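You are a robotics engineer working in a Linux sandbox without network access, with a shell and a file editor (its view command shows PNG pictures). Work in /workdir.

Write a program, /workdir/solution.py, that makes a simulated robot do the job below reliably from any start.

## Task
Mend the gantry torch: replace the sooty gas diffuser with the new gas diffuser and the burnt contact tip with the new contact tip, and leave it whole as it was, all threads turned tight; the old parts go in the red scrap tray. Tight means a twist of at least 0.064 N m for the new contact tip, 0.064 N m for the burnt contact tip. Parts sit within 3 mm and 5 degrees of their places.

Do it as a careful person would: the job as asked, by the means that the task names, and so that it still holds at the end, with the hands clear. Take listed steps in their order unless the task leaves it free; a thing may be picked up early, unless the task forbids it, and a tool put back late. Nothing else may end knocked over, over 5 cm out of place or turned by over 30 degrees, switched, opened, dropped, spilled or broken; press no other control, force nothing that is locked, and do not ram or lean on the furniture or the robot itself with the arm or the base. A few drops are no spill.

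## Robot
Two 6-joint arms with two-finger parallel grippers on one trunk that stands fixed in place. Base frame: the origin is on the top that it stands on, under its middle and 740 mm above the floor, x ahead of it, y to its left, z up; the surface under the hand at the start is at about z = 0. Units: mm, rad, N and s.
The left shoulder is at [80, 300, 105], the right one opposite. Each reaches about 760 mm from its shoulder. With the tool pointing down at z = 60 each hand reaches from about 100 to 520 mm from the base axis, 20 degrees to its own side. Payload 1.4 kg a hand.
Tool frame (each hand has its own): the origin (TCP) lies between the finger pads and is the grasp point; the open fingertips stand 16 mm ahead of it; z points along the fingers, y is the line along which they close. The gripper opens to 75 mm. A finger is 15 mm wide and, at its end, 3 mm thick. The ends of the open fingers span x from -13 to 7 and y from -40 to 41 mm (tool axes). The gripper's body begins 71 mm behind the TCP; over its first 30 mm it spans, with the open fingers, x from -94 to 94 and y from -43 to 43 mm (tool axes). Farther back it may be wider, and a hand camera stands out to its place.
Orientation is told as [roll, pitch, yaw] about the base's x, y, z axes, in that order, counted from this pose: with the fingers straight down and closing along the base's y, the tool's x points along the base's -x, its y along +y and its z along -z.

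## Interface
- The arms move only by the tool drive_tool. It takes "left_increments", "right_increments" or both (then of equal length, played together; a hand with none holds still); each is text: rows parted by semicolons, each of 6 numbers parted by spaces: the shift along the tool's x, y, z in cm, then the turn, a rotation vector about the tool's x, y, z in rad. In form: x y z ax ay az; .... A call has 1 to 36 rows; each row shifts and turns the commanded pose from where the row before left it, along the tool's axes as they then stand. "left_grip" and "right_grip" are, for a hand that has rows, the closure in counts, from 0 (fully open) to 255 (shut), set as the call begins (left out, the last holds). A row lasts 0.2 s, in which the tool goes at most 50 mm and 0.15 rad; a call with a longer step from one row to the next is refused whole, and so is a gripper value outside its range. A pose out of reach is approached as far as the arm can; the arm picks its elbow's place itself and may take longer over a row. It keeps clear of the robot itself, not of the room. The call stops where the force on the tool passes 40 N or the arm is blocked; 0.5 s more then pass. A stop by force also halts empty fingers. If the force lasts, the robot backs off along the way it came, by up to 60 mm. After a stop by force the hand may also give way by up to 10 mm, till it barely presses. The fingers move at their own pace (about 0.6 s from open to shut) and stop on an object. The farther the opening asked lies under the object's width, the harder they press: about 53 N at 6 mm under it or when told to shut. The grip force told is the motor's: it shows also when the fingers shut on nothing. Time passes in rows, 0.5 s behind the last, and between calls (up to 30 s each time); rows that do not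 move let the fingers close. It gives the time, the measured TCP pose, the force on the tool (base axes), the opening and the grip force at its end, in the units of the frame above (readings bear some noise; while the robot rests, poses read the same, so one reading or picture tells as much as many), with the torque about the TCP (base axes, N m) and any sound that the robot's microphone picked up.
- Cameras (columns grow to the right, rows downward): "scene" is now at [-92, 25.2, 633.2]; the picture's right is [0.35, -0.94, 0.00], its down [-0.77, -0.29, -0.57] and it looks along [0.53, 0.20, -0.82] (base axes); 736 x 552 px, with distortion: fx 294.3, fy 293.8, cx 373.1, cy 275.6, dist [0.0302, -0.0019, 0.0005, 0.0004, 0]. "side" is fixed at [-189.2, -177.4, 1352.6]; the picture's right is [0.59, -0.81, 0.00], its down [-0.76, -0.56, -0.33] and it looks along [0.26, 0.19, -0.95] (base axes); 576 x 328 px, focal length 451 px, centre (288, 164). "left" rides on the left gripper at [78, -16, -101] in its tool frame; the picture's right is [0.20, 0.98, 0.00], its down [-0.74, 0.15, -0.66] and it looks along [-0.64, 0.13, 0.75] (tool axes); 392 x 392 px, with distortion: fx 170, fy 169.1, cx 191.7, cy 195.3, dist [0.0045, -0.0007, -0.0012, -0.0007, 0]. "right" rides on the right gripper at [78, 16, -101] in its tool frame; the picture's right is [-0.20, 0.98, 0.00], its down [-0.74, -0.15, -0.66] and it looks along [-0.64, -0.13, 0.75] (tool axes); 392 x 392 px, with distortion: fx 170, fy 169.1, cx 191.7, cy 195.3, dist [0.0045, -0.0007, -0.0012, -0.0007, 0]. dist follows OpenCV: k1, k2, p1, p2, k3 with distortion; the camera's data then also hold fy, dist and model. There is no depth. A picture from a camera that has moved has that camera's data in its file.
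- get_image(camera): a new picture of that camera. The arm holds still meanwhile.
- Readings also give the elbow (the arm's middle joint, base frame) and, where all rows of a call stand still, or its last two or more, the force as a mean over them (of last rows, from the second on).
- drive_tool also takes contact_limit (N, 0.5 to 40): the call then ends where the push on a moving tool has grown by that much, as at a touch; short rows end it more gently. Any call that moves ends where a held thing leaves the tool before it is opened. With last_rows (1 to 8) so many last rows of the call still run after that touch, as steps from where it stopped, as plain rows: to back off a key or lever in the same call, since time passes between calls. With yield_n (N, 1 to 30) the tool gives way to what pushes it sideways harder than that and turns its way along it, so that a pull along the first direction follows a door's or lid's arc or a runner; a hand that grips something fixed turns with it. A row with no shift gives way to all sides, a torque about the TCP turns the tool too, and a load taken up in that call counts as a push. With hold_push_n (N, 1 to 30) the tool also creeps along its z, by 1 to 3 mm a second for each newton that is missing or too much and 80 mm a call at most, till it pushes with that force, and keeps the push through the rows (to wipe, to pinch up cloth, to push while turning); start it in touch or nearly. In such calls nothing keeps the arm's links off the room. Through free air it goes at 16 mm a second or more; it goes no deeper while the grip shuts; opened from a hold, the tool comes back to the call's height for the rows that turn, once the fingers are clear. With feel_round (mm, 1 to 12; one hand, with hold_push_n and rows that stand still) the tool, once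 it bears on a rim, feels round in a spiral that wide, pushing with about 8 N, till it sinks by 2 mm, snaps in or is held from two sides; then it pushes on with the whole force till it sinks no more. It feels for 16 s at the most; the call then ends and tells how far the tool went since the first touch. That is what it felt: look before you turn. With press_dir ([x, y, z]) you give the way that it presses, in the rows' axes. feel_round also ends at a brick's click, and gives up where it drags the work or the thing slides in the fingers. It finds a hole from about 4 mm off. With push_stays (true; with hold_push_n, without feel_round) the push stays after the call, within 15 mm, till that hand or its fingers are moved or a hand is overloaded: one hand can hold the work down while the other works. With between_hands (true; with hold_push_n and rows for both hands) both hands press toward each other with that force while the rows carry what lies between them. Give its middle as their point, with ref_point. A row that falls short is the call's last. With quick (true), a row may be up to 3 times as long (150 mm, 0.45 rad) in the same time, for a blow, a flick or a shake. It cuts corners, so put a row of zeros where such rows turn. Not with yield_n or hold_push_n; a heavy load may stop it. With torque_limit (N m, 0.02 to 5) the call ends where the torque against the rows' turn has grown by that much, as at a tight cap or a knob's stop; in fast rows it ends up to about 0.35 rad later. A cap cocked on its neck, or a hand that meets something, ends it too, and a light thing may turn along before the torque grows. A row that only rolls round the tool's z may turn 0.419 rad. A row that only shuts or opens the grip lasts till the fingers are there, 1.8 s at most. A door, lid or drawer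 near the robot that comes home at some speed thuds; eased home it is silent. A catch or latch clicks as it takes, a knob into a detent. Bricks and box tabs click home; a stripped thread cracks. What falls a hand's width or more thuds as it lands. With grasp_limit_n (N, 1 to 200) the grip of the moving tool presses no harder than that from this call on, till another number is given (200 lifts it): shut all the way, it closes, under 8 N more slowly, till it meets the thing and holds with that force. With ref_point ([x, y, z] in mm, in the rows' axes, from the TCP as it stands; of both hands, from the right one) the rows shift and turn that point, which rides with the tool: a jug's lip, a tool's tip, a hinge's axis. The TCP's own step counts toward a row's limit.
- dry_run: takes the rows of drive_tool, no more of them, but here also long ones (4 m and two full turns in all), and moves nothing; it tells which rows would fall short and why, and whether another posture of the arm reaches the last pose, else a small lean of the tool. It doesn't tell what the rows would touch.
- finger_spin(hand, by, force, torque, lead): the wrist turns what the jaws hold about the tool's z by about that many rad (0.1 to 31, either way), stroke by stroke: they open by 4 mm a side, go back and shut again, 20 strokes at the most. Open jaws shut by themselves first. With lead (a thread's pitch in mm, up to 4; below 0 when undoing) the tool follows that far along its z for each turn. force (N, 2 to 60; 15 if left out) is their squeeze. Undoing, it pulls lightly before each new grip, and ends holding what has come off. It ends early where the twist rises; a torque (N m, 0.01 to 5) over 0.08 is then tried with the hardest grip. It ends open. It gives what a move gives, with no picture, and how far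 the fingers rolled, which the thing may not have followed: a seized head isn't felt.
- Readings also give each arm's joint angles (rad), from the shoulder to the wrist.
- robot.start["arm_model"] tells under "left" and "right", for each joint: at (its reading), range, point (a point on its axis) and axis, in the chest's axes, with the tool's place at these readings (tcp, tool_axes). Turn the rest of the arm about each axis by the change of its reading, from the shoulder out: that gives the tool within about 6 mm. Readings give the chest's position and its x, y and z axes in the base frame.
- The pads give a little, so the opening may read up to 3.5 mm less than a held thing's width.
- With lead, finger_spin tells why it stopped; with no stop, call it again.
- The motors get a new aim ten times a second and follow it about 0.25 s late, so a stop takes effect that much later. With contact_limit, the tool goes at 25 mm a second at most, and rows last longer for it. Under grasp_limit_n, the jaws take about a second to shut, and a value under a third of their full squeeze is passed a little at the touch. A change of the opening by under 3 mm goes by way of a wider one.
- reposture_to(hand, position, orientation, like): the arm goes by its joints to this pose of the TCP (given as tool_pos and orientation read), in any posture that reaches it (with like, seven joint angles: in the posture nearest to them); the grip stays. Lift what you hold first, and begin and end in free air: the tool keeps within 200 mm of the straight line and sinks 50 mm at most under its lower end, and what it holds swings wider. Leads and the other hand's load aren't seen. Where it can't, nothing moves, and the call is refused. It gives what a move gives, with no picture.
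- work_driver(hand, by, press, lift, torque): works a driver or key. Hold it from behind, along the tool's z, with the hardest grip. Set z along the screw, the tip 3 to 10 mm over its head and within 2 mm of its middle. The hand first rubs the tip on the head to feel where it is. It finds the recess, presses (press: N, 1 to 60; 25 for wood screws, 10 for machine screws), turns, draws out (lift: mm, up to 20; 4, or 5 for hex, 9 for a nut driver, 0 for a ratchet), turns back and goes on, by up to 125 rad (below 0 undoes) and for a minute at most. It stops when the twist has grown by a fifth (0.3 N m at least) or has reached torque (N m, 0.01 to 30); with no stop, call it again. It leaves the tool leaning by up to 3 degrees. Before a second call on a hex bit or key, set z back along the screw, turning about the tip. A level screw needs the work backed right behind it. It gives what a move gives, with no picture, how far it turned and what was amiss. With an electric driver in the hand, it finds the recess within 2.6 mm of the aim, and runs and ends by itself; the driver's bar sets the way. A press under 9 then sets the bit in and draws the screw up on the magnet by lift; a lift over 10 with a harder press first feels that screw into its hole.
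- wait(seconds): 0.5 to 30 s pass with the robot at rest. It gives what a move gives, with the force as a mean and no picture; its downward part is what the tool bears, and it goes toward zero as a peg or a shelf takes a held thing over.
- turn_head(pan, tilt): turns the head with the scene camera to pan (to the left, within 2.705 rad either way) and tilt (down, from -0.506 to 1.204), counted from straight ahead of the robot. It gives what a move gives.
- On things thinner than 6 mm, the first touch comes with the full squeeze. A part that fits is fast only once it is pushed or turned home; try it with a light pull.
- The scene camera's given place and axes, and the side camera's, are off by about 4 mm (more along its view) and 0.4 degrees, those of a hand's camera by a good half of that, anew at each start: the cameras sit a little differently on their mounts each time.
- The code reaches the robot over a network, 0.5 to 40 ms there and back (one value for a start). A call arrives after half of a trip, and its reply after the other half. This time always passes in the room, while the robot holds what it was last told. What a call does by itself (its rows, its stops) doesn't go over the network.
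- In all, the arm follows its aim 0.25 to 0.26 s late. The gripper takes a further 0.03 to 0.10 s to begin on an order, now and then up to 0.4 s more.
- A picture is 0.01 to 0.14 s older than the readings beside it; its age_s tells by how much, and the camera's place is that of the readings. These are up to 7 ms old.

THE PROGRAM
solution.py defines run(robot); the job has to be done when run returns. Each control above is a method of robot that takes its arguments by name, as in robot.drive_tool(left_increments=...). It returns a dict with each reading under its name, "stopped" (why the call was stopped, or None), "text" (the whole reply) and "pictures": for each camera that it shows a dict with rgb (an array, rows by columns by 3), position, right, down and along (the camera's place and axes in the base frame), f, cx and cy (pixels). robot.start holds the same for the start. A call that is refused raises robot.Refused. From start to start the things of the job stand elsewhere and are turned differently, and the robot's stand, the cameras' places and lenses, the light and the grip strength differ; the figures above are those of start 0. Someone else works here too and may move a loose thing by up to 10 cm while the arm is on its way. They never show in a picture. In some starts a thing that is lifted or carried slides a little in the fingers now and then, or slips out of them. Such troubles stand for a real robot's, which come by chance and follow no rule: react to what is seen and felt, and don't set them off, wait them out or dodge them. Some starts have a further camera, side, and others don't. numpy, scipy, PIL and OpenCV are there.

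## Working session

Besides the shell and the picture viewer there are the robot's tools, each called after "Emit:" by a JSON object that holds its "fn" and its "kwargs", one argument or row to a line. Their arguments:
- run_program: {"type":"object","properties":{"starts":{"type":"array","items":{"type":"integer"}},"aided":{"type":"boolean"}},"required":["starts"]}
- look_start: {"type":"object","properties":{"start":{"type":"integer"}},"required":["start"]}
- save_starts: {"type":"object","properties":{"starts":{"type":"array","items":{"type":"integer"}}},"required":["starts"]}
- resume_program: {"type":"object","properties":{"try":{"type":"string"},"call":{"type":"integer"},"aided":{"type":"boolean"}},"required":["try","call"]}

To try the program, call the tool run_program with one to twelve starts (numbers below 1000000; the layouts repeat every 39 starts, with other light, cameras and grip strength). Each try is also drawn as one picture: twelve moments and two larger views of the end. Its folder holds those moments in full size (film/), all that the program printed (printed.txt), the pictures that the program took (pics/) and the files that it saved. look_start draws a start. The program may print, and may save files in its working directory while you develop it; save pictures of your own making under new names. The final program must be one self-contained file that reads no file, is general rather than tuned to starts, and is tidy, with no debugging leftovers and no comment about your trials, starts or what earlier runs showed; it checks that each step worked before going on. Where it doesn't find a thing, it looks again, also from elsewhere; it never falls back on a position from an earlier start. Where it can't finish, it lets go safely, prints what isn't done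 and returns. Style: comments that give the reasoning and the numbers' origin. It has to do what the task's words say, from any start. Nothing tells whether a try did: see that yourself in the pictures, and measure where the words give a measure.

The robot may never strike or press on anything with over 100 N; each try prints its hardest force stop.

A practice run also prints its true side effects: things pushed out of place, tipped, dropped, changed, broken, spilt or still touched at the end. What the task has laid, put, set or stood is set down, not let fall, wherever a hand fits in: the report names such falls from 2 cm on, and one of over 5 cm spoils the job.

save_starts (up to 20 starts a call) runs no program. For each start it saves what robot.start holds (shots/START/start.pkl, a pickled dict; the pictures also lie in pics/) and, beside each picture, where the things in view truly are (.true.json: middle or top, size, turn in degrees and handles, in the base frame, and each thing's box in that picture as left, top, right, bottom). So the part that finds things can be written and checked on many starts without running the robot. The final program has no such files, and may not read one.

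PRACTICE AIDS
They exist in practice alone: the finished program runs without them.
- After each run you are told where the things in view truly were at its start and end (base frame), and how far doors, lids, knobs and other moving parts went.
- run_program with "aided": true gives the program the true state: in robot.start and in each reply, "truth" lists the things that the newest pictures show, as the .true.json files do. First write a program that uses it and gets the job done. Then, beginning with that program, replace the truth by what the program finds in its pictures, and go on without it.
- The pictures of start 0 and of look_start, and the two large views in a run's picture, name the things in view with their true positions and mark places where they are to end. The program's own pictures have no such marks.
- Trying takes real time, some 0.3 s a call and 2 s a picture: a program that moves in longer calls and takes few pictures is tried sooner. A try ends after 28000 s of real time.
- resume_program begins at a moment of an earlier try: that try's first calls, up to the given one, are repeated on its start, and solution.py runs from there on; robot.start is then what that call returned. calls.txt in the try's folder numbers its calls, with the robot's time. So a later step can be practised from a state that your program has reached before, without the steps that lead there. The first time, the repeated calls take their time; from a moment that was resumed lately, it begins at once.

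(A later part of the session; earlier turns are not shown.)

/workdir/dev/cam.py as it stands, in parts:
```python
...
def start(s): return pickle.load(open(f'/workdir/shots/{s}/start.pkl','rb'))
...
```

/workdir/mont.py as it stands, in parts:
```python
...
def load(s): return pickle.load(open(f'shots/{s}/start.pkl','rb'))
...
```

```bash
cd /workdir; cat dev/k_arm.py; sed -n 1,58p dev/k_cell.py
```

```text
from k_vis import *

# ---------------------------------------------------------------------------
# An arm: where it truly is, and how to bring it somewhere
# ---------------------------------------------------------------------------

# How far the command must lead each joint before friction lets it move (rad), and the
# share of that lead which only winds up the gear; both from stepping single joints.
FRICTION_LEAD = np.array([12, 21, 19, 19.5, 20, 17]) * 1e-3
WIND_UP = np.array([0.34, 0.08, 0.03, 0.04, 0.12, 0.07])
JOINT_SETS = np.array(list(product((0, 1), repeat=6)))

# The errors that the hand camera measures against the torch: the joints' zeros, their
# bending under the arm's weight, a small rest that changes with the posture, and the
# shift and turn of the arm's foot and of the camera's mount.
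ZEROS, BENDING, REST, FOOT, MOUNT = (slice(i, i + 6) for i in range(0, 30, 6))
USUAL_ERRORS = np.r_[np.array([0, 0, 0, 0, 0, 0, 0, 1.5, 0, 9, 18, 0]) * 1e-3, np.zeros(18)]
REST_SPREAD = 0.9e-3
ERROR_SPREAD = np.r_[[0.045] * 6, np.array([0.01, 2, 3, 8, 8, 0.01]) * 1e-3, [REST_SPREAD] * 6,
                     20, 10, 8, 0.015, 0.02, 0.015, [2.5] * 3, [0.004] * 3]


class Trouble(Exception):
    """A step did not go as it should."""


class Arm:
    def __init__(self, robot, name):
        self.robot, self.name = robot, name
        self.shoulder_in_base = pose((60, 300 * SIDE[name], 105))
        self.shoulder = self.shoulder_in_base  # in the world frame, once the torch is found
        self.errors, self.doubt = USUAL_ERRORS.copy(), np.diag(ERROR_SPREAD**2)
        self.reply = robot.start
        self.command = self.link = backward(self.tool_reading())
        self.mount = (inverse(self.shoulder_in_base @ self.tool_reading())
                      @ given_pose(robot.start["pictures"][name]))
        self.lead, self.rest_lead = FRICTION_LEAD.copy(), np.zeros(6)
        self.in_step = self.sighted = self.calibrated = False
        self.troubled = []  # postures in which a step went wrong
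        self.trail = []  # the paths by which it has come from its parking place
        self.load = self.held = None  # the part in the fingers, and its pose in the tool frame
        self.dangles = False  # whether that part has slid till it hangs by its narrow end

    # -- readings and the error model

    def tool_reading(self):
        rotation = Rotation.from_euler("xyz", self.reply[self.name + "_orientation"]).as_matrix()
        return inverse(self.shoulder_in_base) @ pose(self.reply[self.name + "_tool_pos"], rotation @ FINGERS_DOWN)

    @property
    def opening(self):
        return self.reply[self.name + "_grip_width"]

    @property
    def squeezes(self):
        return self.reply[self.name + "_grip_force"] > 3  # open jaws read 0.1 N

    def take(self, reply):
        """Notes a reply's readings. What was known of a joint's rest error fades as it turns."""
        self.reply = reply
        a = reply[self.name + "_joint angles"]
        side = SIDE[self.name]
        told = np.array([-side * a[0], a[1], a[3], a[4], side * (a[5] - np.pi / 2), side * a[6]])
        motors = (backward(self.tool_reading()) + told) / 2  # two readings with noise of their own
        link = motors - WIND_UP * (self.command - motors)
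        kept = np.ones(len(self.errors))
        kept[REST] = 0.85 * np.exp(-abs(link - self.link) / 0.2)
        self.errors *= kept
        self.doubt = self.doubt * np.outer(kept, kept) + np.diag((1 - kept**2) * REST_SPREAD**2)
        self.link = link

    def offsets(self, link):
        return self.errors[ZEROS] + self.errors[REST] + self.errors[BENDING] * weight_torques(link)

    def foot(self):
        return self.shoulder @ nudge(self.errors[FOOT])

    def chain(self, link):
        """The true tool pose, joint points and joint axes at these link angles."""
        tool, points, axes = forward(link + self.offsets(link))
        foot = self.foot()
        return foot @ tool, carry(foot, points), axes @ foot[:3, :3].T

    @property
    def hand(self):
        return self.chain(self.link)[0]

    def camera_on(self, hand):
        return hand @ self.mount @ nudge(self.errors[MOUNT])

    def angles_for(self, hand):
        true = backward(inverse(self.foot()) @ hand)
        return None if true is None else true - self.offsets(true - self.offsets(true))

    def camera_slopes(self):
        """The camera's step (shift of the world's origin, turn) for each of the errors."""
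        hand, points, axes = self.chain(self.link)
        joints = np.c_[np.cross(points, axes), axes].T

        def own_steps(frame):
            rotation = frame[:3, :3]
            return np.block([[rotation, np.cross(frame[:3, 3], rotation.T).T], [np.zeros((3, 3)), rotation]])

        return np.hstack([joints, joints * weight_torques(self.link), joints,
                          own_steps(self.foot()), own_steps(self.camera_on(hand))])

    def learn(self, frame, covariance):
        """Kalman update of the errors from a camera pose that was fitted with their doubt as
        its prior; `covariance` is the doubt that this fit left."""
        slopes = self.camera_slopes()
        before = slopes @ self.doubt @ slopes.T
        gain = self.doubt @ slopes.T @ np.linalg.inv(before)
        for _ in range(3):
            self.errors += gain @ step_of(frame @ inverse(self.camera_on(self.hand)))
        self.doubt -= gain @ (before - covariance) @ gain.T

    def picture(self):
        picture = self.robot.get_image(camera=self.name)["pictures"][self.name]
        return View(picture, self.camera_on(self.hand))

    def find_fingers(self, view):
        """Measures the camera's mount on the open fingers in its picture."""
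        camera = self.mount @ nudge(self.errors[MOUNT])
        frame, view.frame = view.frame, camera
        # The fit moves the fingers in the camera's frame: the mount's step, reversed.
        def edges(moved, reach):
            points, found, normals = finger_edges(view, moved @ inverse(camera), reach)
            return carry(inverse(camera), points), found, normals

        before = self.doubt[MOUNT, MOUNT]
        step, covariance, count = match(view, edges, camera, before, (8, 6, 4, 3, 2.5))
        view.frame = frame
        if count < 50:
            return False
        gain = self.doubt[:, MOUNT] @ np.linalg.inv(before)
        self.errors -= gain @ step
        self.doubt -= gain @ (before - covariance) @ gain.T
        view.frame = self.camera_on(self.hand)
        return True

    # -- moving

    def rows(self, commands):
        """The arguments of drive_tool or dry_run that lead through joint commands."""
        tools = [forward(angles)[0] for angles in [self.command, *commands]]
        steps = [step_of(inverse(a) @ b) * [0.1, 0.1, 0.1, 1, 1, 1] for a, b in zip(tools, tools[1:])]
        return {self.name + "_increments": "; ".join(" ".join(f"{v:.6f}" for v in s) for s in steps)}

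    def allows(self, path, hands):
        """Whether the robot would let the arm along a path, and on through some hand poses,
        without meeting itself."""
        picks = np.unique(np.linspace(len(path) - 1, 0, 36 - len(hands)).round().astype(int))
        links = [path[i] for i in picks] + [self.angles_for(hand) for hand in hands]
        return (all(link is not None for link in links)
                and "fall short" not in self.robot.dry_run(**self.rows(links))["text"])

    def send(self, commands, closure=None, **options):
        """Plays joint commands as rows of drive_tool."""
        rows, ahead = [self.command], list(commands)
        while ahead:
            step = step_of(inverse(forward(rows[-1])[0]) @ forward(ahead[0])[0])
            if norm(step[:3]) > 45 or norm(step[3:]) > 0.14 or abs(ahead[0] - rows[-1]).max() > 0.15:
                ahead.insert(0, (rows[-1] + ahead[0]) / 2)  # too long for one row
            else:
                rows.append(ahead.pop(0))
        if closure is not None:
            options[self.name + "_grip"] = int(closure)
        for first in range(1, len(rows), 36):
            reply = self.robot.drive_tool(**self.rows(rows[first:first + 36]), **options)
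            if reply["stopped"]:
                self.lose_step(reply)
                raise Trouble(f"the {self.name} arm stopped: {reply['stopped']}")
            if "out of reach" in reply["text"]:  # a row that falls short ends the call too
                self.lose_step(reply)
                if abs(rows[-1] - self.link).max() > 0.04:  # more than friction's lead is missing
                    raise Trouble(f"the {self.name} arm would meet the robot")
                return
            self.command = rows[first:first + 36][-1]
            self.take(reply)

    def lose_step(self, reply):
        """After a call that ended early the robot holds about where it is."""
        self.reply = reply
        self.command = backward(self.tool_reading())
        self.take(reply)
        self.in_step = False

    def get_in_step(self):
        """Rows only shift the command; this sets it outright. For free air."""
        tool = self.shoulder_in_base @ forward(self.link)[0]
        self.in_step = True
        try:
            reply = self.robot.reposture_to(
                hand=self.name, position=list(tool[:3, 3]),
                orientation=list(Rotation.from_matrix(tool[:3, :3] @ FINGERS_DOWN).as_euler("xyz")))
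        except self.robot.Refused:
            return  # what is left of the difference is learnt as the lead at rest
        self.command, self.rest_lead = self.link, np.zeros(6)
        self.take(reply)

    def follow(self, path, free=True, **options):
        """Leads the joints along link angles, each by its friction's lead, and then lets the
        command fall back so that friction holds them. Free moves refine the leads."""
        path = np.array([self.link, *path])
        ways = np.sign(np.diff(path, axis=0)) * (np.ptp(path, axis=0) > 1.5e-3)
        commands = [path[0] + self.rest_lead + 0.8 * ways[0] * self.lead]
        commands += list(path[1:] + self.rest_lead + ways * self.lead)
        commands += [commands[-1]] * 2 + [path[-1] + self.rest_lead]
        self.send(commands, **options)
        if free and "leant on" in self.reply["text"]:
            raise Trouble(f"the {self.name} arm leans on something")
        if free:
            tail = np.array([np.argmax(np.r_[way[::-1] != way[-1], True]) for way in ways.T])
            travel = abs(path[-1] - path[len(path) - 1 - tail, np.arange(6)])
            short = np.clip(path[-1] - self.link, -0.012, 0.012) * (ways[-1] != 0)
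            self.rest_lead += 0.3 * short * np.where(travel > 0.012, 1, 0.5)
            self.lead = np.clip(self.lead + 0.12 * short * ways[-1], 0.7 * FRICTION_LEAD, 1.4 * FRICTION_LEAD)

    def line(self, start, end, stride=25.0):
        """Link angles along the straight line between hand poses, `stride` mm to a row."""
        step = step_of(inverse(start) @ end)
        count = int(max(norm(step[:3]), 250 * norm(step[3:])) / stride) + 1
        return [self.angles_for(start @ nudge(step * (i + 1) / count)) for i in range(count)]

    def move(self, *hands, stride=25.0, **options):
        stops = [self.hand, *hands]
        path = [angles for a, b in zip(stops, stops[1:]) for angles in self.line(a, b, stride)]
        if any(angles is None for angles in path):
            raise Trouble(f"a place is too far for the {self.name} arm")
        self.follow(path, **options)

    def settle(self, hand, within=0.6, point=(0, 0, 0), height=1.5):
        """Brings a point of the tool to where it lies in this hand pose: `within` so many mm
        across and `height` mm in height, the tool's tilt within 0.025 rad.

        Every joint that moves slips by some mrad at random, which is most of a millimetre at
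        the tool. So each trim uses the set of joints that leaves the least expected error.
        """
        goal, leads = carry(hand, point), (self.lead.copy(), self.rest_lead.copy())
        weights = within / np.array([within, within, height, 0.025, 0.025, 0.04])
        for _ in range(8):
            now, points, axes = self.chain(self.link)
            miss = weights * np.r_[goal - carry(now, point), turn_of(hand[:3, :3] @ now[:3, :3].T)]
            if max(norm(miss[:2]), abs(miss[2]), norm(miss[3:])) < within:
                break
            levers = weights * np.c_[np.cross(axes, carry(now, point) - points), axes]
            changes = np.array([np.linalg.solve(used @ used.T + 9 * np.eye(6), used @ miss)
                                for used in JOINT_SETS[..., None] * levers])
            changes *= abs(changes) > 0.002  # less would not overcome the friction
            slips = (changes != 0) @ (0.12 * FRICTION_LEAD * norm(levers)) ** 2
            errors = norm(miss - changes @ levers) ** 2 + np.where(changes.any(1), slips, np.inf)
            self.follow([self.link + changes[errors.argmin()]])
        if norm(goal - carry(self.hand, point)) > 5:
            self.lead, self.rest_lead = leads  # it is held up, so its misses told nothing of friction
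            raise Trouble(f"the {self.name} hand does not get to its place")

    def holds(self, part):
        """At these forces the pads give by under 2 mm; across its corners a tip is 1.7 mm wider."""
        least = 2 * part.profile[-1][1] if self.dangles else part.width
        return least - 2.5 < self.opening < part.width + 2.5

    def note_slide(self):
        """The fingertips may have caught a sliding load by its cone; the opening tells where."""
        (low, wide), (high, narrow) = self.load.profile[-2:]
        caught_at = np.interp(self.opening / 2, [narrow, wide], [high, low])
        self.held = self.held @ pose((carry(inverse(self.held), FINGER_OUTLINE[3])[2] - caught_at) * UP)
        self.dangles = True

    def jaws(self, opening, force=200):
        """Sets the opening; shutting on a thing, the jaws press with `force` at most."""
        closure, self.dangles = np.clip(round(255 * (1 - opening / FULL_OPENING)), 0, 255), False
        self.send([self.command] * (3 if force == 200 else 7), closure, grasp_limit_n=force)
        return self.opening
from k_find import *

# ---------------------------------------------------------------------------
# The work cell: what stands where, looking, and getting about
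# ---------------------------------------------------------------------------

HEADINGS = np.radians(np.arange(-180, 180, 15))


class Cell:
    def __init__(self, robot):
        self.robot = robot
        self.arms = [Arm(robot, name) for name in ("right", "left")]
        # Sizes from the hand cameras' pictures and the jaws' opening. The tips are held on the
        # hexagon, the nozzle on its straight part, the diffuser clear of the seat below it.
        self.nozzle = Nozzle("nozzle", copper, NOZZLE, 65, 52, 27.5, 10)
        self.old_tip = Part("burnt contact tip", soot, TIP, 94, 20, 11, 4)
        self.new_tip = BrightTip("new contact tip", copper, TIP, 94, 20, 11, 4)
        self.old_diffuser = Part("sooty gas diffuser", soot, DIFFUSER, 79, 13, 20, 0)
        self.new_diffuser = WhiteRing("new gas diffuser", grey, DIFFUSER, 79, 13, 20, 0)
        self.tray = Tray("scrap tray", scarlet, (50, 65), 32)
        self.rack = Box("tip rack", grey, (15, 45), 16)
        self.nozzle.blank = [circle(self.nozzle.length * UP, 11.5)[0]]  # its white mouth
        for part in self.nozzle, self.old_tip, self.old_diffuser:
            part.mounted, part.frame = True, part.home
        self.things = [self.tray, self.rack, self.new_tip, self.new_diffuser,
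                       self.nozzle, self.old_tip, self.old_diffuser]
        self.base = self.head = self.overview = None
        self.fixtures, self.leaflet = [], []
        self.vain_searches = 0

    # -- what is where

    def placed(self, *without):
        return [thing for thing in self.things if thing.frame is not None and thing not in without]

    def solids(self, arm, *without):
        """Everything that stands on the bench, as far as it is known, and the arm at rest."""
        return (self.fixtures + self.leaflet + [solid for thing in self.placed(*without) for solid in thing.solids()]
                + [solid for other in self.arms if other is not arm for solid in arm_solids(other)])

    def room(self, arm, *without):
        """The bench ends some 240 mm outside a shoulder at the least, and a wall may follow;
        the hand goes farther out only for a thing that lies there."""
        across = [carry(inverse(self.base), thing.centre)[1] for thing in self.placed()]
        sides = [Solid(self.base @ pose((0, side * (max(530, 170 + max(side * y for y in across)) + 100), 0)),
                       0, 900, (900, 100)) for side in (1, -1)]
        return Room(arm, [BENCH, PLATE] + sides + self.solids(arm, *without))

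    def in_tray(self, part):
        return (isinstance(part, Part) and part.frame is not None and self.tray.frame is not None
                and self.tray.floor.spans(part.centre))

    def on_bench(self, place):
        x, y, _ = carry(inverse(self.base), place)
        return -60 < x < 600 and abs(y) < 600

    def shown(self, view, arm, thing, *riders):
```

```bash
cd /workdir/dev; grep -n "LEAFLET_" k_*.py | head; cat > t46.py <<'E'
import pickle,json,glob,numpy as np
for s in list(range(39))+[150,657,852,1047]:
    st=pickle.load(open(f'../shots/{s}/start.pkl','rb'))
    L=None
    for f in glob.glob(f'../shots/{s}/pics/*.true.json'):
        j=json.load(open(f))
        things=j if isinstance(j,list) else j.get('things',j)
        for t in things:
            if 'leaflet' in str(t.get('name','')): L=t
    if s==0: print(L)
    print(s, np.round(st['left_tool_pos']), np.round(st['right_tool_pos']), {k:L[k] for k in L if k not in('name','box')})
E
python3 t46.py
```

```text
k_find.py:326:LEAFLET_WIDTH, LEAFLET_HEIGHT, LEAFLET_LEAN, LEAFLET_LIP = 420, 282, 0.35, 4.5
k_find.py:347:    across = across[abs(across - np.median(across)) < 0.65 * LEAFLET_WIDTH]
k_find.py:348:    frame = pose(rotation @ [depths.mean() - LEAFLET_LIP, (across.min() + across.max()) / 2, 0],
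k_find.py:349:                 rotation @ turn(LEFTWARD * LEAFLET_LEAN))
k_find.py:350:    half_width = LEAFLET_WIDTH - min(np.ptp(across), LEAFLET_WIDTH) / 2  # allows for a hidden end
k_find.py:351:    return [Solid(frame @ pose(80 * AHEAD), -10, LEAFLET_HEIGHT + 6, (80, half_width), 6)]
{'name': 'leaflet', 'centre': [486.0, 87.0, 133.0], 'size': [420.0, 193.0, 265.0], 'yaw': -86.0, 'tilt': 0, 'foot_top_z': [0.0, 265.0], 'box': [-12, 153, 185, 397]}
0 [307. 293. 120.] [ 401. -293.  122.] {'centre': [486.0, 87.0, 133.0], 'size': [420.0, 193.0, 265.0], 'yaw': -86.0, 'tilt': 0, 'foot_top_z': [0.0, 265.0]}
1 [401. 293. 119.] [ 308. -293.  126.] {'centre': [454.0, -131.0, 133.0], 'size': [420.0, 193.0, 265.0], 'yaw': -100.0, 'tilt': 0, 'foot_top_z': [0.0, 265.0]}
2 [398. 292. 117.] [ 401. -292.  122.] {'centre': [491.0, 82.0, 133.0], 'size': [420.0, 193.0, 265.0], 'yaw': -96.0, 'tilt': 0, 'foot_top_z': [0.0, 265.0]}
3 [307. 293. 124.] [ 399. -293.  122.] {'centre': [448.0, 128.0, 133.0], 'size': [420.0, 193.0, 265.0], 'yaw': -86.0, 'tilt': 0, 'foot_top_z': [0.0, 265.0]}
4 [400. 292. 117.] [ 307. -294.  124.] {'centre': [464.0, -97.0, 133.0], 'size': [420.0, 193.0, 265.0], 'yaw': -94.0, 'tilt': 0, 'foot_top_z': [0.0, 265.0]}
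5 [399. 292. 118.] [ 308. -293.  125.] {'centre': [417.0, -142.0, 133.0], 'size': [420.0, 193.0, 265.0], 'yaw': -88.0, 'tilt': 0, 'foot_top_z': [0.0, 265.0]}
6 [400. 292. 116.] [ 398. -293.  123.] {'centre': [512.0, 4.0, 133.0], 'size': [420.0, 193.0, 265.0], 'yaw': -105.0, 'tilt': 0, 'foot_top_z': [0.0, 265.0]}
7 [398. 292. 115.] [ 399. -292.  123.] {'centre': [515.0, -33.0, 133.0], 'size': [420.0, 193.0, 265.0], 'yaw': -89.0, 'tilt': 0, 'foot_top_z': [0.0, 265.0]}
8 [309. 292. 129.] [ 400. -292.  124.] {'centre': [497.0, 66.0, 133.0], 'size': [420.0, 193.0, 265.0], 'yaw': -78.0, 'tilt': 0, 'foot_top_z': [0.0, 265.0]}
9 [308. 293. 126.] [ 399. -293.  124.] {'centre': [512.0, 71.0, 133.0], 'size': [420.0, 193.0, 265.0], 'yaw': -75.0, 'tilt': 0, 'foot_top_z': [0.0, 265.0]}
10 [401. 293. 116.] [ 400. -293.  123.] {'centre': [520.0, 88.0, 133.0], 'size': [420.0, 193.0, 265.0], 'yaw': -93.0, 'tilt': 0, 'foot_top_z': [0.0, 265.0]}
11 [299. 241. 127.] [ 400. -292.  123.] {'centre': [432.0, 59.0, 133.0], 'size': [420.0, 193.0, 265.0], 'yaw': -79.0, 'tilt': 0, 'foot_top_z': [0.0, 265.0]}
12 [400. 292. 120.] [ 307. -294.  124.] {'centre': [459.0, -160.0, 133.0], 'size': [420.0, 193.0, 265.0], 'yaw': -85.0, 'tilt': 0, 'foot_top_z': [0.0, 265.0]}
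13 [399. 293. 114.] [ 307. -292.  125.] {'centre': [474.0, -77.0, 133.0], 'size': [420.0, 193.0, 265.0], 'yaw': -87.0, 'tilt': 0, 'foot_top_z': [0.0, 265.0]}
14 [401. 293. 117.] [ 307. -294.  125.] {'centre': [494.0, -65.0, 133.0], 'size': [420.0, 193.0, 265.0], 'yaw': -105.0, 'tilt': 0, 'foot_top_z': [0.0, 265.0]}
15 [399. 293. 116.] [ 401. -293.  122.] {'centre': [514.0, 21.0, 133.0], 'size': [420.0, 193.0, 265.0], 'yaw': -94.0, 'tilt': 0, 'foot_top_z': [0.0, 265.0]}
16 [400. 292. 117.] [ 308. -293.  124.] {'centre': [459.0, -74.0, 133.0], 'size': [420.0, 193.0, 265.0], 'yaw': -91.0, 'tilt': 0, 'foot_top_z': [0.0, 265.0]}
17 [308. 293. 126.] [ 401. -293.  122.] {'centre': [460.0, 33.0, 133.0], 'size': [420.0, 193.0, 265.0], 'yaw': -94.0, 'tilt': 0, 'foot_top_z': [0.0, 265.0]}
18 [307. 294. 127.] [ 400. -291.  123.] {'centre': [500.0, 43.0, 133.0], 'size': [420.0, 193.0, 265.0], 'yaw': -78.0, 'tilt': 0, 'foot_top_z': [0.0, 265.0]}
19 [308. 294. 135.] [ 400. -292.  123.] {'centre': [482.0, 84.0, 133.0], 'size': [420.0, 193.0, 265.0], 'yaw': -78.0, 'tilt': 0, 'foot_top_z': [0.0, 265.0]}
20 [400. 292. 118.] [ 399. -292.  124.] {'centre': [507.0, -99.0, 133.0], 'size': [420.0, 193.0, 265.0], 'yaw': -87.0, 'tilt': 0, 'foot_top_z': [0.0, 265.0]}
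21 [306. 293. 116.] [ 399. -293.  123.] {'centre': [503.0, 37.0, 133.0], 'size': [420.0, 193.0, 265.0], 'yaw': -83.0, 'tilt': 0, 'foot_top_z': [0.0, 265.0]}
22 [400. 293. 115.] [ 400. -293.  122.] {'centre': [530.0, 123.0, 133.0], 'size': [420.0, 193.0, 265.0], 'yaw': -103.0, 'tilt': 0, 'foot_top_z': [0.0, 265.0]}
23 [308. 293. 142.] [ 400. -292.  123.] {'centre': [433.0, 112.0, 133.0], 'size': [420.0, 193.0, 265.0], 'yaw': -92.0, 'tilt': 0, 'foot_top_z': [0.0, 265.0]}
24 [308. 292. 130.] [ 400. -292.  122.] {'centre': [438.0, 74.0, 133.0], 'size': [420.0, 193.0, 265.0], 'yaw': -89.0, 'tilt': 0, 'foot_top_z': [0.0, 265.0]}
25 [399. 293. 123.] [ 397. -292.  126.] {'centre': [498.0, -192.0, 133.0], 'size': [420.0, 193.0, 265.0], 'yaw': -93.0, 'tilt': 0, 'foot_top_z': [0.0, 265.0]}
26 [400. 292. 114.] [ 401. -292.  122.] {'centre': [519.0, -14.0, 133.0], 'size': [420.0, 193.0, 265.0], 'yaw': -95.0, 'tilt': 0, 'foot_top_z': [0.0, 265.0]}
27 [400. 292. 106.] [ 400. -293.  124.] {'centre': [507.0, 95.0, 133.0], 'size': [420.0, 193.0, 265.0], 'yaw': -100.0, 'tilt': 0, 'foot_top_z': [0.0, 265.0]}
28 [399. 292. 112.] [ 398. -293.  127.] {'centre': [509.0, -9.0, 133.0], 'size': [420.0, 193.0, 265.0], 'yaw': -88.0, 'tilt': 0, 'foot_top_z': [0.0, 265.0]}
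29 [399. 292. 116.] [ 398. -294.  127.] {'centre': [494.0, 117.0, 133.0], 'size': [420.0, 193.0, 265.0], 'yaw': -108.0, 'tilt': 0, 'foot_top_z': [0.0, 265.0]}
30 [399. 292. 116.] [ 399. -292.  123.] {'centre': [504.0, -181.0, 133.0], 'size': [420.0, 193.0, 265.0], 'yaw': -72.0, 'tilt': 0, 'foot_top_z': [0.0, 265.0]}
31 [309. 293. 118.] [ 400. -292.  122.] {'centre': [442.0, 92.0, 133.0], 'size': [420.0, 193.0, 265.0], 'yaw': -89.0, 'tilt': 0, 'foot_top_z': [0.0, 265.0]}
32 [397. 292. 117.] [ 401. -293.  123.] {'centre': [495.0, 74.0, 133.0], 'size': [420.0, 193.0, 265.0], 'yaw': -103.0, 'tilt': 0, 'foot_top_z': [0.0, 265.0]}
33 [399. 295. 121.] [ 400. -293.  123.] {'centre': [377.0, 46.0, 133.0], 'size': [420.0, 193.0, 265.0], 'yaw': -90.0, 'tilt': 0, 'foot_top_z': [0.0, 265.0]}
34 [399. 291. 115.] [ 400. -293.  122.] {'centre': [517.0, -22.0, 133.0], 'size': [420.0, 193.0, 265.0], 'yaw': -77.0, 'tilt': 0, 'foot_top_z': [0.0, 265.0]}
35 [398. 292. 116.] [ 400. -292.  123.] {'centre': [515.0, -10.0, 133.0], 'size': [420.0, 193.0, 265.0], 'yaw': -81.0, 'tilt': 0, 'foot_top_z': [0.0, 265.0]}
36 [399. 291. 116.] [ 399. -294.  123.] {'centre': [519.0, 70.0, 133.0], 'size': [420.0, 193.0, 265.0], 'yaw': -99.0, 'tilt': 0, 'foot_top_z': [0.0, 265.0]}
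37 [400. 292. 118.] [ 399. -293.  122.] {'centre': [515.0, 97.0, 133.0], 'size': [420.0, 193.0, 265.0], 'yaw': -88.0, 'tilt': 0, 'foot_top_z': [0.0, 265.0]}
38 [306. 293. 127.] [ 400. -293.  122.] {'centre': [438.0, 231.0, 133.0], 'size': [420.0, 193.0, 265.0], 'yaw': -78.0, 'tilt': 0, 'foot_top_z': [0.0, 265.0]}
150 [400. 299. 117.] [ 400. -293.  123.] {'centre': [381.0, 43.0, 133.0], 'size': [420.0, 193.0, 265.0], 'yaw': -91.0, 'tilt': 0, 'foot_top_z': [0.0, 265.0]}
657 [400. 293. 116.] [ 399. -293.  123.] {'centre': [377.0, 46.0, 133.0], 'size': [420.0, 193.0, 265.0], 'yaw': -90.0, 'tilt': 0, 'foot_top_z': [0.0, 265.0]}
852 [398. 294. 110.] [ 400. -294.  123.] {'centre': [377.0, 46.0, 133.0], 'size': [420.0, 193.0, 265.0], 'yaw': -90.0, 'tilt': 0, 'foot_top_z': [0.0, 265.0]}
1047 [401. 294. 115.] [ 400. -294.  123.] {'centre': [380.0, 47.0, 133.0], 'size': [420.0, 193.0, 265.0], 'yaw': -92.0, 'tilt': 0, 'foot_top_z': [0.0, 265.0]}
```

Emit:
{"fn": "run_program", "kwargs": {
  "starts": [1081,1084,1087,1090,1093,1096,1099,1102,1105,1108,1111,1114]
}}

```text
start 1081: the program ran to its end; ended at 953 s after 448 calls; force stops 0; side effects: none; picture: runs/084_start1081/film.png
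truly, at the start (base frame, mm): new gas diffuser middle [212.0, -221.0, 10.0], turned 74.0 degrees; new contact tip middle [151.0, -186.0, 23.0], turned -91.0 degrees; long copper nozzle middle [280.0, -140.0, 103.0], turned -90.0 degrees; scrap top [270.0, 160.0, 4.0], turned -90.0 degrees; red scrap tray middle [270.0, 160.0, 16.0], turned -90.0 degrees; leaflet middle [509.0, -9.0, 133.0], turned -88.0 degrees
truly, at the end (base frame, mm): new gas diffuser middle [280.0, -140.0, 89.0], turned 120.0 degrees; new contact tip middle [280.0, -140.0, 117.0], turned -72.0 degrees; long copper nozzle middle [280.0, -140.0, 103.0], turned -91.0 degrees; sooty gas diffuser middle [272.0, 162.0, 14.0], turned -105.0 degrees; burnt contact tip middle [272.0, 130.0, 27.0], turned 0.0 degrees; scrap top [270.0, 160.0, 4.0], turned -90.0 degrees; red scrap tray middle [270.0, 160.0, 16.0], turned -90.0 degrees
The torch is mended.

start 1084: the program ran to its end; ended at 994 s after 464 calls; force stops 0; side effects: none; picture: runs/084_start1084/film.png
truly, at the start (base frame, mm): new gas diffuser middle [179.0, -236.0, 10.0], turned 7.0 degrees; new contact tip middle [281.0, -12.0, 23.0], turned 32.0 degrees; long copper nozzle middle [280.0, 60.0, 103.0], turned -90.0 degrees; scrap top [270.0, 360.0, 4.0], turned -90.0 degrees; red scrap tray middle [270.0, 360.0, 16.0], turned -90.0 degrees; leaflet middle [442.0, 92.0, 133.0], turned -89.0 degrees
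truly, at the end (base frame, mm): new contact tip middle [280.0, 60.0, 117.0], turned 27.0 degrees; long copper nozzle middle [280.0, 60.0, 103.0], turned -90.0 degrees; sooty gas diffuser middle [271.0, 393.0, 14.0], turned 45.0 degrees; burnt contact tip middle [271.0, 362.0, 27.0], turned 16.0 degrees; scrap top [270.0, 360.0, 4.0], turned -90.0 degrees; red scrap tray middle [270.0, 360.0, 16.0], turned -90.0 degrees; leaflet middle [442.0, 92.0, 133.0], turned -89.0 degrees
The torch is mended.

start 1087: the program ran to its end; ended at 1096 s after 545 calls; force stops 0; side effects: none; picture: runs/084_start1087/film.png
truly, at the start (base frame, mm): new gas diffuser middle [328.0, -175.0, 10.0], turned -65.0 degrees; new contact tip middle [352.0, 18.0, 23.0], turned -160.0 degrees; long copper nozzle middle [280.0, -40.0, 103.0], turned -90.0 degrees; scrap top [270.0, 260.0, 4.0], turned -90.0 degrees; red scrap tray middle [270.0, 260.0, 16.0], turned -90.0 degrees; leaflet middle [517.0, -22.0, 133.0], turned -77.0 degrees
truly, at the end (base frame, mm): new gas diffuser middle [280.0, -40.0, 89.0], turned -52.0 degrees; new contact tip middle [280.0, -40.0, 117.0], turned -179.0 degrees; long copper nozzle middle [281.0, -39.0, 103.0], turned -90.0 degrees; sooty gas diffuser middle [276.0, 293.0, 14.0], turned -75.0 degrees; burnt contact tip middle [274.0, 231.0, 27.0], turned -16.0 degrees; scrap top [270.0, 260.0, 4.0], turned -90.0 degrees; red scrap tray middle [270.0, 260.0, 16.0], turned -90.0 degrees
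The torch is mended.

start 1090: the program ran to its end; ended at 1062 s after 508 calls; force stops 0; side effects: none; picture: runs/084_start1090/film.png
truly, at the start (base frame, mm): new gas diffuser middle [352.0, -25.0, 10.0], turned 109.0 degrees; new contact tip middle [312.0, -187.0, 23.0], turned -20.0 degrees; long copper nozzle middle [280.0, -40.0, 103.0], turned -90.0 degrees; scrap top [270.0, 260.0, 4.0], turned -90.0 degrees; red scrap tray middle [270.0, 260.0, 16.0], turned -90.0 degrees; leaflet middle [515.0, 97.0, 133.0], turned -88.0 degrees
truly, at the end (base frame, mm): new gas diffuser middle [280.0, -40.0, 89.0], turned 121.0 degrees; new contact tip middle [280.0, -40.0, 117.0], turned -17.0 degrees; long copper nozzle middle [280.0, -40.0, 103.0], turned -91.0 degrees; sooty gas diffuser middle [272.0, 232.0, 14.0], turned -30.0 degrees; burnt contact tip middle [269.0, 263.0, 10.0], turned -90.0 degrees; scrap top [270.0, 260.0, 4.0], turned -90.0 degrees; red scrap tray middle [270.0, 260.0, 16.0], turned -90.0 degrees; leaflet middle [515.0, 97.0, 133.0], turned -88.0 degrees
Trouble in the step 'take the nozzle off': the right arm stopped: stopped in row 12 (right hand): the held thing left the tool; the commanded pose is now the measured one
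Trouble in the step 'put the burnt contact tip in the scrap tray': the left arm stopped: stopped in row 8 (left hand): the held thing left the tool; the commanded pose is now the measured one
The torch is mended.

start 1093: the program ran to its end; ended at 1054 s after 500 calls; force stops 0; side effects: none; picture: runs/084_start1093/film.png
truly, at the start (base frame, mm): new gas diffuser middle [172.0, -250.0, 10.0], turned -123.0 degrees; new contact tip middle [305.0, -321.0, 6.0], turned -100.0 degrees; long copper nozzle middle [230.0, -90.0, 103.0], turned -90.0 degrees; scrap top [220.0, 210.0, 4.0], turned -90.0 degrees; leaflet middle [454.0, -131.0, 133.0], turned -100.0 degrees; red scrap tray middle [220.0, 210.0, 16.0], turned -90.0 degrees
truly, at the end (base frame, mm): new gas diffuser middle [230.0, -90.0, 89.0], turned -61.0 degrees; new contact tip middle [230.0, -90.0, 117.0], turned 134.0 degrees; long copper nozzle middle [230.0, -90.0, 103.0], turned -90.0 degrees; sooty gas diffuser middle [219.0, 244.0, 14.0], turned -105.0 degrees; burnt contact tip middle [224.0, 177.0, 27.0], turned -105.0 degrees; scrap top [220.0, 210.0, 4.0], turned -90.0 degrees; red scrap tray middle [220.0, 210.0, 16.0], turned -90.0 degrees; leaflet middle [454.0, -131.0, 133.0], turned -100.0 degrees
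The torch is mended.

start 1096: the program ran to its end; ended at 1036 s after 484 calls; force stops 0; side effects: none; picture: runs/084_start1096/film.png
truly, at the start (base frame, mm): new gas diffuser middle [200.0, -356.0, 10.0], turned -46.0 degrees; new contact tip middle [169.0, -131.0, 6.0], turned -56.0 degrees; long copper nozzle middle [280.0, -140.0, 103.0], turned -90.0 degrees; scrap top [270.0, 160.0, 4.0], turned -90.0 degrees; red scrap tray middle [270.0, 160.0, 16.0], turned -90.0 degrees; leaflet middle [464.0, -97.0, 133.0], turned -94.0 degrees
truly, at the end (base frame, mm): new gas diffuser middle [280.0, -140.0, 89.0], turned -47.0 degrees; new contact tip middle [280.0, -140.0, 117.0], turned -149.0 degrees; long copper nozzle middle [280.0, -140.0, 103.0], turned -92.0 degrees; sooty gas diffuser middle [274.0, 159.0, 14.0], turned -62.0 degrees; burnt contact tip middle [273.0, 130.0, 27.0], turned -121.0 degrees; scrap top [270.0, 160.0, 4.0], turned -90.0 degrees; red scrap tray middle [270.0, 160.0, 16.0], turned -90.0 degrees; leaflet middle [464.0, -97.0, 133.0], turned -94.0 degrees
The torch is mended.

start 1099: the program ran to its end; ended at 1056 s after 501 calls; force stops 0; side effects: none; picture: runs/084_start1099/film.png
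truly, at the start (base frame, mm): new gas diffuser middle [307.0, -144.0, 10.0], turned 17.0 degrees; new contact tip middle [205.0, -191.0, 23.0], turned -125.0 degrees; long copper nozzle middle [280.0, -40.0, 103.0], turned -90.0 degrees; burnt contact tip middle [280.0, -40.0, 117.0], turned -90.0 degrees; scrap top [270.0, 260.0, 4.0], turned -90.0 degrees; red scrap tray middle [270.0, 260.0, 16.0], turned -90.0 degrees; leaflet middle [515.0, -33.0, 133.0], turned -89.0 degrees
truly, at the end (base frame, mm): new gas diffuser middle [280.0, -40.0, 89.0], turned 31.0 degrees; new contact tip middle [280.0, -40.0, 117.0], turned -61.0 degrees; long copper nozzle middle [280.0, -40.0, 103.0], turned -90.0 degrees; sooty gas diffuser middle [275.0, 291.0, 14.0], turned -39.0 degrees; burnt contact tip middle [275.0, 231.0, 27.0], turned 1.0 degrees; scrap top [273.0, 259.0, 4.0], turned -90.0 degrees; red scrap tray middle [273.0, 259.0, 16.0], turned -90.0 degrees
The torch is mended.

start 1102: the program ran to its end; ended at 1113 s after 553 calls; force stops 0; side effects: none; picture: runs/084_start1102/film.png
truly, at the start (base frame, mm): new gas diffuser middle [346.0, 76.0, 10.0], turned 73.0 degrees; new contact tip middle [256.0, -132.0, 23.0], turned 15.0 degrees; long copper nozzle middle [280.0, -40.0, 103.0], turned -90.0 degrees; scrap top [270.0, 260.0, 4.0], turned -90.0 degrees; red scrap tray middle [270.0, 260.0, 16.0], turned -90.0 degrees; leaflet middle [520.0, 88.0, 133.0], turned -93.0 degrees
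truly, at the end (base frame, mm): new gas diffuser middle [280.0, -40.0, 89.0], turned 60.0 degrees; new contact tip middle [280.0, -40.0, 117.0], turned 23.0 degrees; long copper nozzle middle [280.0, -40.0, 103.0], turned -90.0 degrees; sooty gas diffuser middle [272.0, 291.0, 14.0], turned -89.0 degrees; burnt contact tip middle [270.0, 232.0, 27.0], turned -15.0 degrees; scrap top [270.0, 260.0, 4.0], turned -90.0 degrees; red scrap tray middle [270.0, 260.0, 16.0], turned -90.0 degrees
The torch is mended.

start 1105: the program ran to its end; ended at 1127 s after 553 calls; force stops 0; side effects: none; picture: runs/084_start1105/film.png
truly, at the start (base frame, mm): new gas diffuser middle [184.0, 42.0, 10.0], turned 38.0 degrees; new contact tip middle [304.0, -172.0, 23.0], turned -103.0 degrees; long copper nozzle middle [280.0, -40.0, 103.0], turned -90.0 degrees; scrap top [270.0, 260.0, 4.0], turned -90.0 degrees; red scrap tray middle [270.0, 260.0, 16.0], turned -90.0 degrees; leaflet middle [474.0, -77.0, 133.0], turned -87.0 degrees
truly, at the end (base frame, mm): new gas diffuser middle [280.0, -40.0, 89.0], turned 24.0 degrees; new contact tip middle [280.0, -40.0, 117.0], turned -96.0 degrees; long copper nozzle middle [280.0, -40.0, 103.0], turned -91.0 degrees; sooty gas diffuser middle [270.0, 232.0, 14.0], turned -14.0 degrees; burnt contact tip middle [269.0, 290.0, 27.0], turned 41.0 degrees; scrap top [270.0, 260.0, 4.0], turned -90.0 degrees; red scrap tray middle [270.0, 260.0, 16.0], turned -90.0 degrees; leaflet middle [474.0, -77.0, 133.0], turned -87.0 degrees
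Trouble in the step 'put the sooty gas diffuser in the scrap tray': the left arm stopped: stopped in row 9 (left hand): the held thing left the tool; the commanded pose is now the measured one
Trouble in the step 'put the sooty gas diffuser in the scrap tray': the left arm stopped: stopped in row 8 (left hand): the held thing left the tool; the commanded pose is now the measured one
The torch is mended.

start 1108: the program ran to its end; ended at 1003 s after 472 calls; force stops 0; side effects: none; picture: runs/084_start1108/film.png
truly, at the start (base frame, mm): new gas diffuser middle [189.0, -250.0, 10.0], turned -127.0 degrees; new contact tip middle [140.0, -201.0, 23.0], turned -16.0 degrees; long copper nozzle middle [230.0, -140.0, 103.0], turned -90.0 degrees; scrap top [220.0, 160.0, 4.0], turned -90.0 degrees; red scrap tray middle [220.0, 160.0, 16.0], turned -90.0 degrees; leaflet middle [459.0, -74.0, 133.0], turned -91.0 degrees
truly, at the end (base frame, mm): new gas diffuser middle [230.0, -140.0, 89.0], turned -51.0 degrees; new contact tip middle [230.0, -140.0, 117.0], turned 30.0 degrees; long copper nozzle middle [230.0, -140.0, 103.0], turned -93.0 degrees; sooty gas diffuser middle [222.0, 161.0, 14.0], turned -30.0 degrees; burnt contact tip middle [224.0, 130.0, 27.0], turned -121.0 degrees; scrap top [220.0, 160.0, 4.0], turned -90.0 degrees; red scrap tray middle [220.0, 160.0, 16.0], turned -90.0 degrees; leaflet middle [459.0, -74.0, 133.0], turned -91.0 degrees
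The torch is mended.

start 1111: the program ran to its end; ended at 1164 s after 575 calls; force stops 0; side effects: none; picture: runs/084_start1111/film.png
truly, at the start (base frame, mm): new gas diffuser middle [227.0, -189.0, 10.0], turned 94.0 degrees; new contact tip middle [246.0, -114.0, 23.0], turned -51.0 degrees; long copper nozzle middle [280.0, -40.0, 103.0], turned -90.0 degrees; burnt contact tip middle [280.0, -40.0, 117.0], turned -90.0 degrees; scrap top [270.0, 260.0, 4.0], turned -90.0 degrees; red scrap tray middle [270.0, 260.0, 16.0], turned -90.0 degrees; leaflet middle [482.0, 84.0, 133.0], turned -78.0 degrees
truly, at the end (base frame, mm): new gas diffuser middle [280.0, -40.0, 89.0], turned 140.0 degrees; new contact tip middle [280.0, -40.0, 117.0], turned 10.0 degrees; long copper nozzle middle [280.0, -40.0, 103.0], turned -89.0 degrees; sooty gas diffuser middle [278.0, 296.0, 14.0], turned -90.0 degrees; burnt contact tip middle [251.0, 226.0, 10.0], turned -64.0 degrees; scrap top [275.0, 263.0, 4.0], turned -91.0 degrees; red scrap tray middle [275.0, 263.0, 16.0], turned -91.0 degrees; leaflet middle [482.0, 84.0, 133.0], turned -78.0 degrees
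The torch is mended.

start 1114: the program ran to its end; ended at 1099 s after 531 calls; force stops 0; side effects: none; picture: runs/084_start1114/film.png
truly, at the start (base frame, mm): new gas diffuser middle [152.0, -9.0, 10.0], turned 5.0 degrees; new contact tip middle [116.0, -100.0, 23.0], turned -72.0 degrees; long copper nozzle middle [280.0, 60.0, 103.0], turned -90.0 degrees; scrap top [270.0, 360.0, 4.0], turned -90.0 degrees; red scrap tray middle [270.0, 360.0, 16.0], turned -90.0 degrees; leaflet middle [530.0, 123.0, 133.0], turned -103.0 degrees
truly, at the end (base frame, mm): new gas diffuser middle [280.0, 60.0, 89.0], turned 34.0 degrees; new contact tip middle [280.0, 60.0, 117.0], turned -60.0 degrees; long copper nozzle middle [281.0, 59.0, 103.0], turned -133.0 degrees; sooty gas diffuser middle [269.0, 334.0, 14.0], turned -1.0 degrees; burnt contact tip middle [266.0, 391.0, 27.0], turned 14.0 degrees; scrap top [270.0, 360.0, 4.0], turned -90.0 degrees; red scrap tray middle [270.0, 360.0, 16.0], turned -90.0 degrees; leaflet middle [530.0, 123.0, 133.0], turned -103.0 degrees
Trouble in the step 'screw the new contact tip in tight': the right arm would meet the robot
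Trouble in the step 'put the nozzle back on': the left hand does not get to its place
The torch is mended.
```

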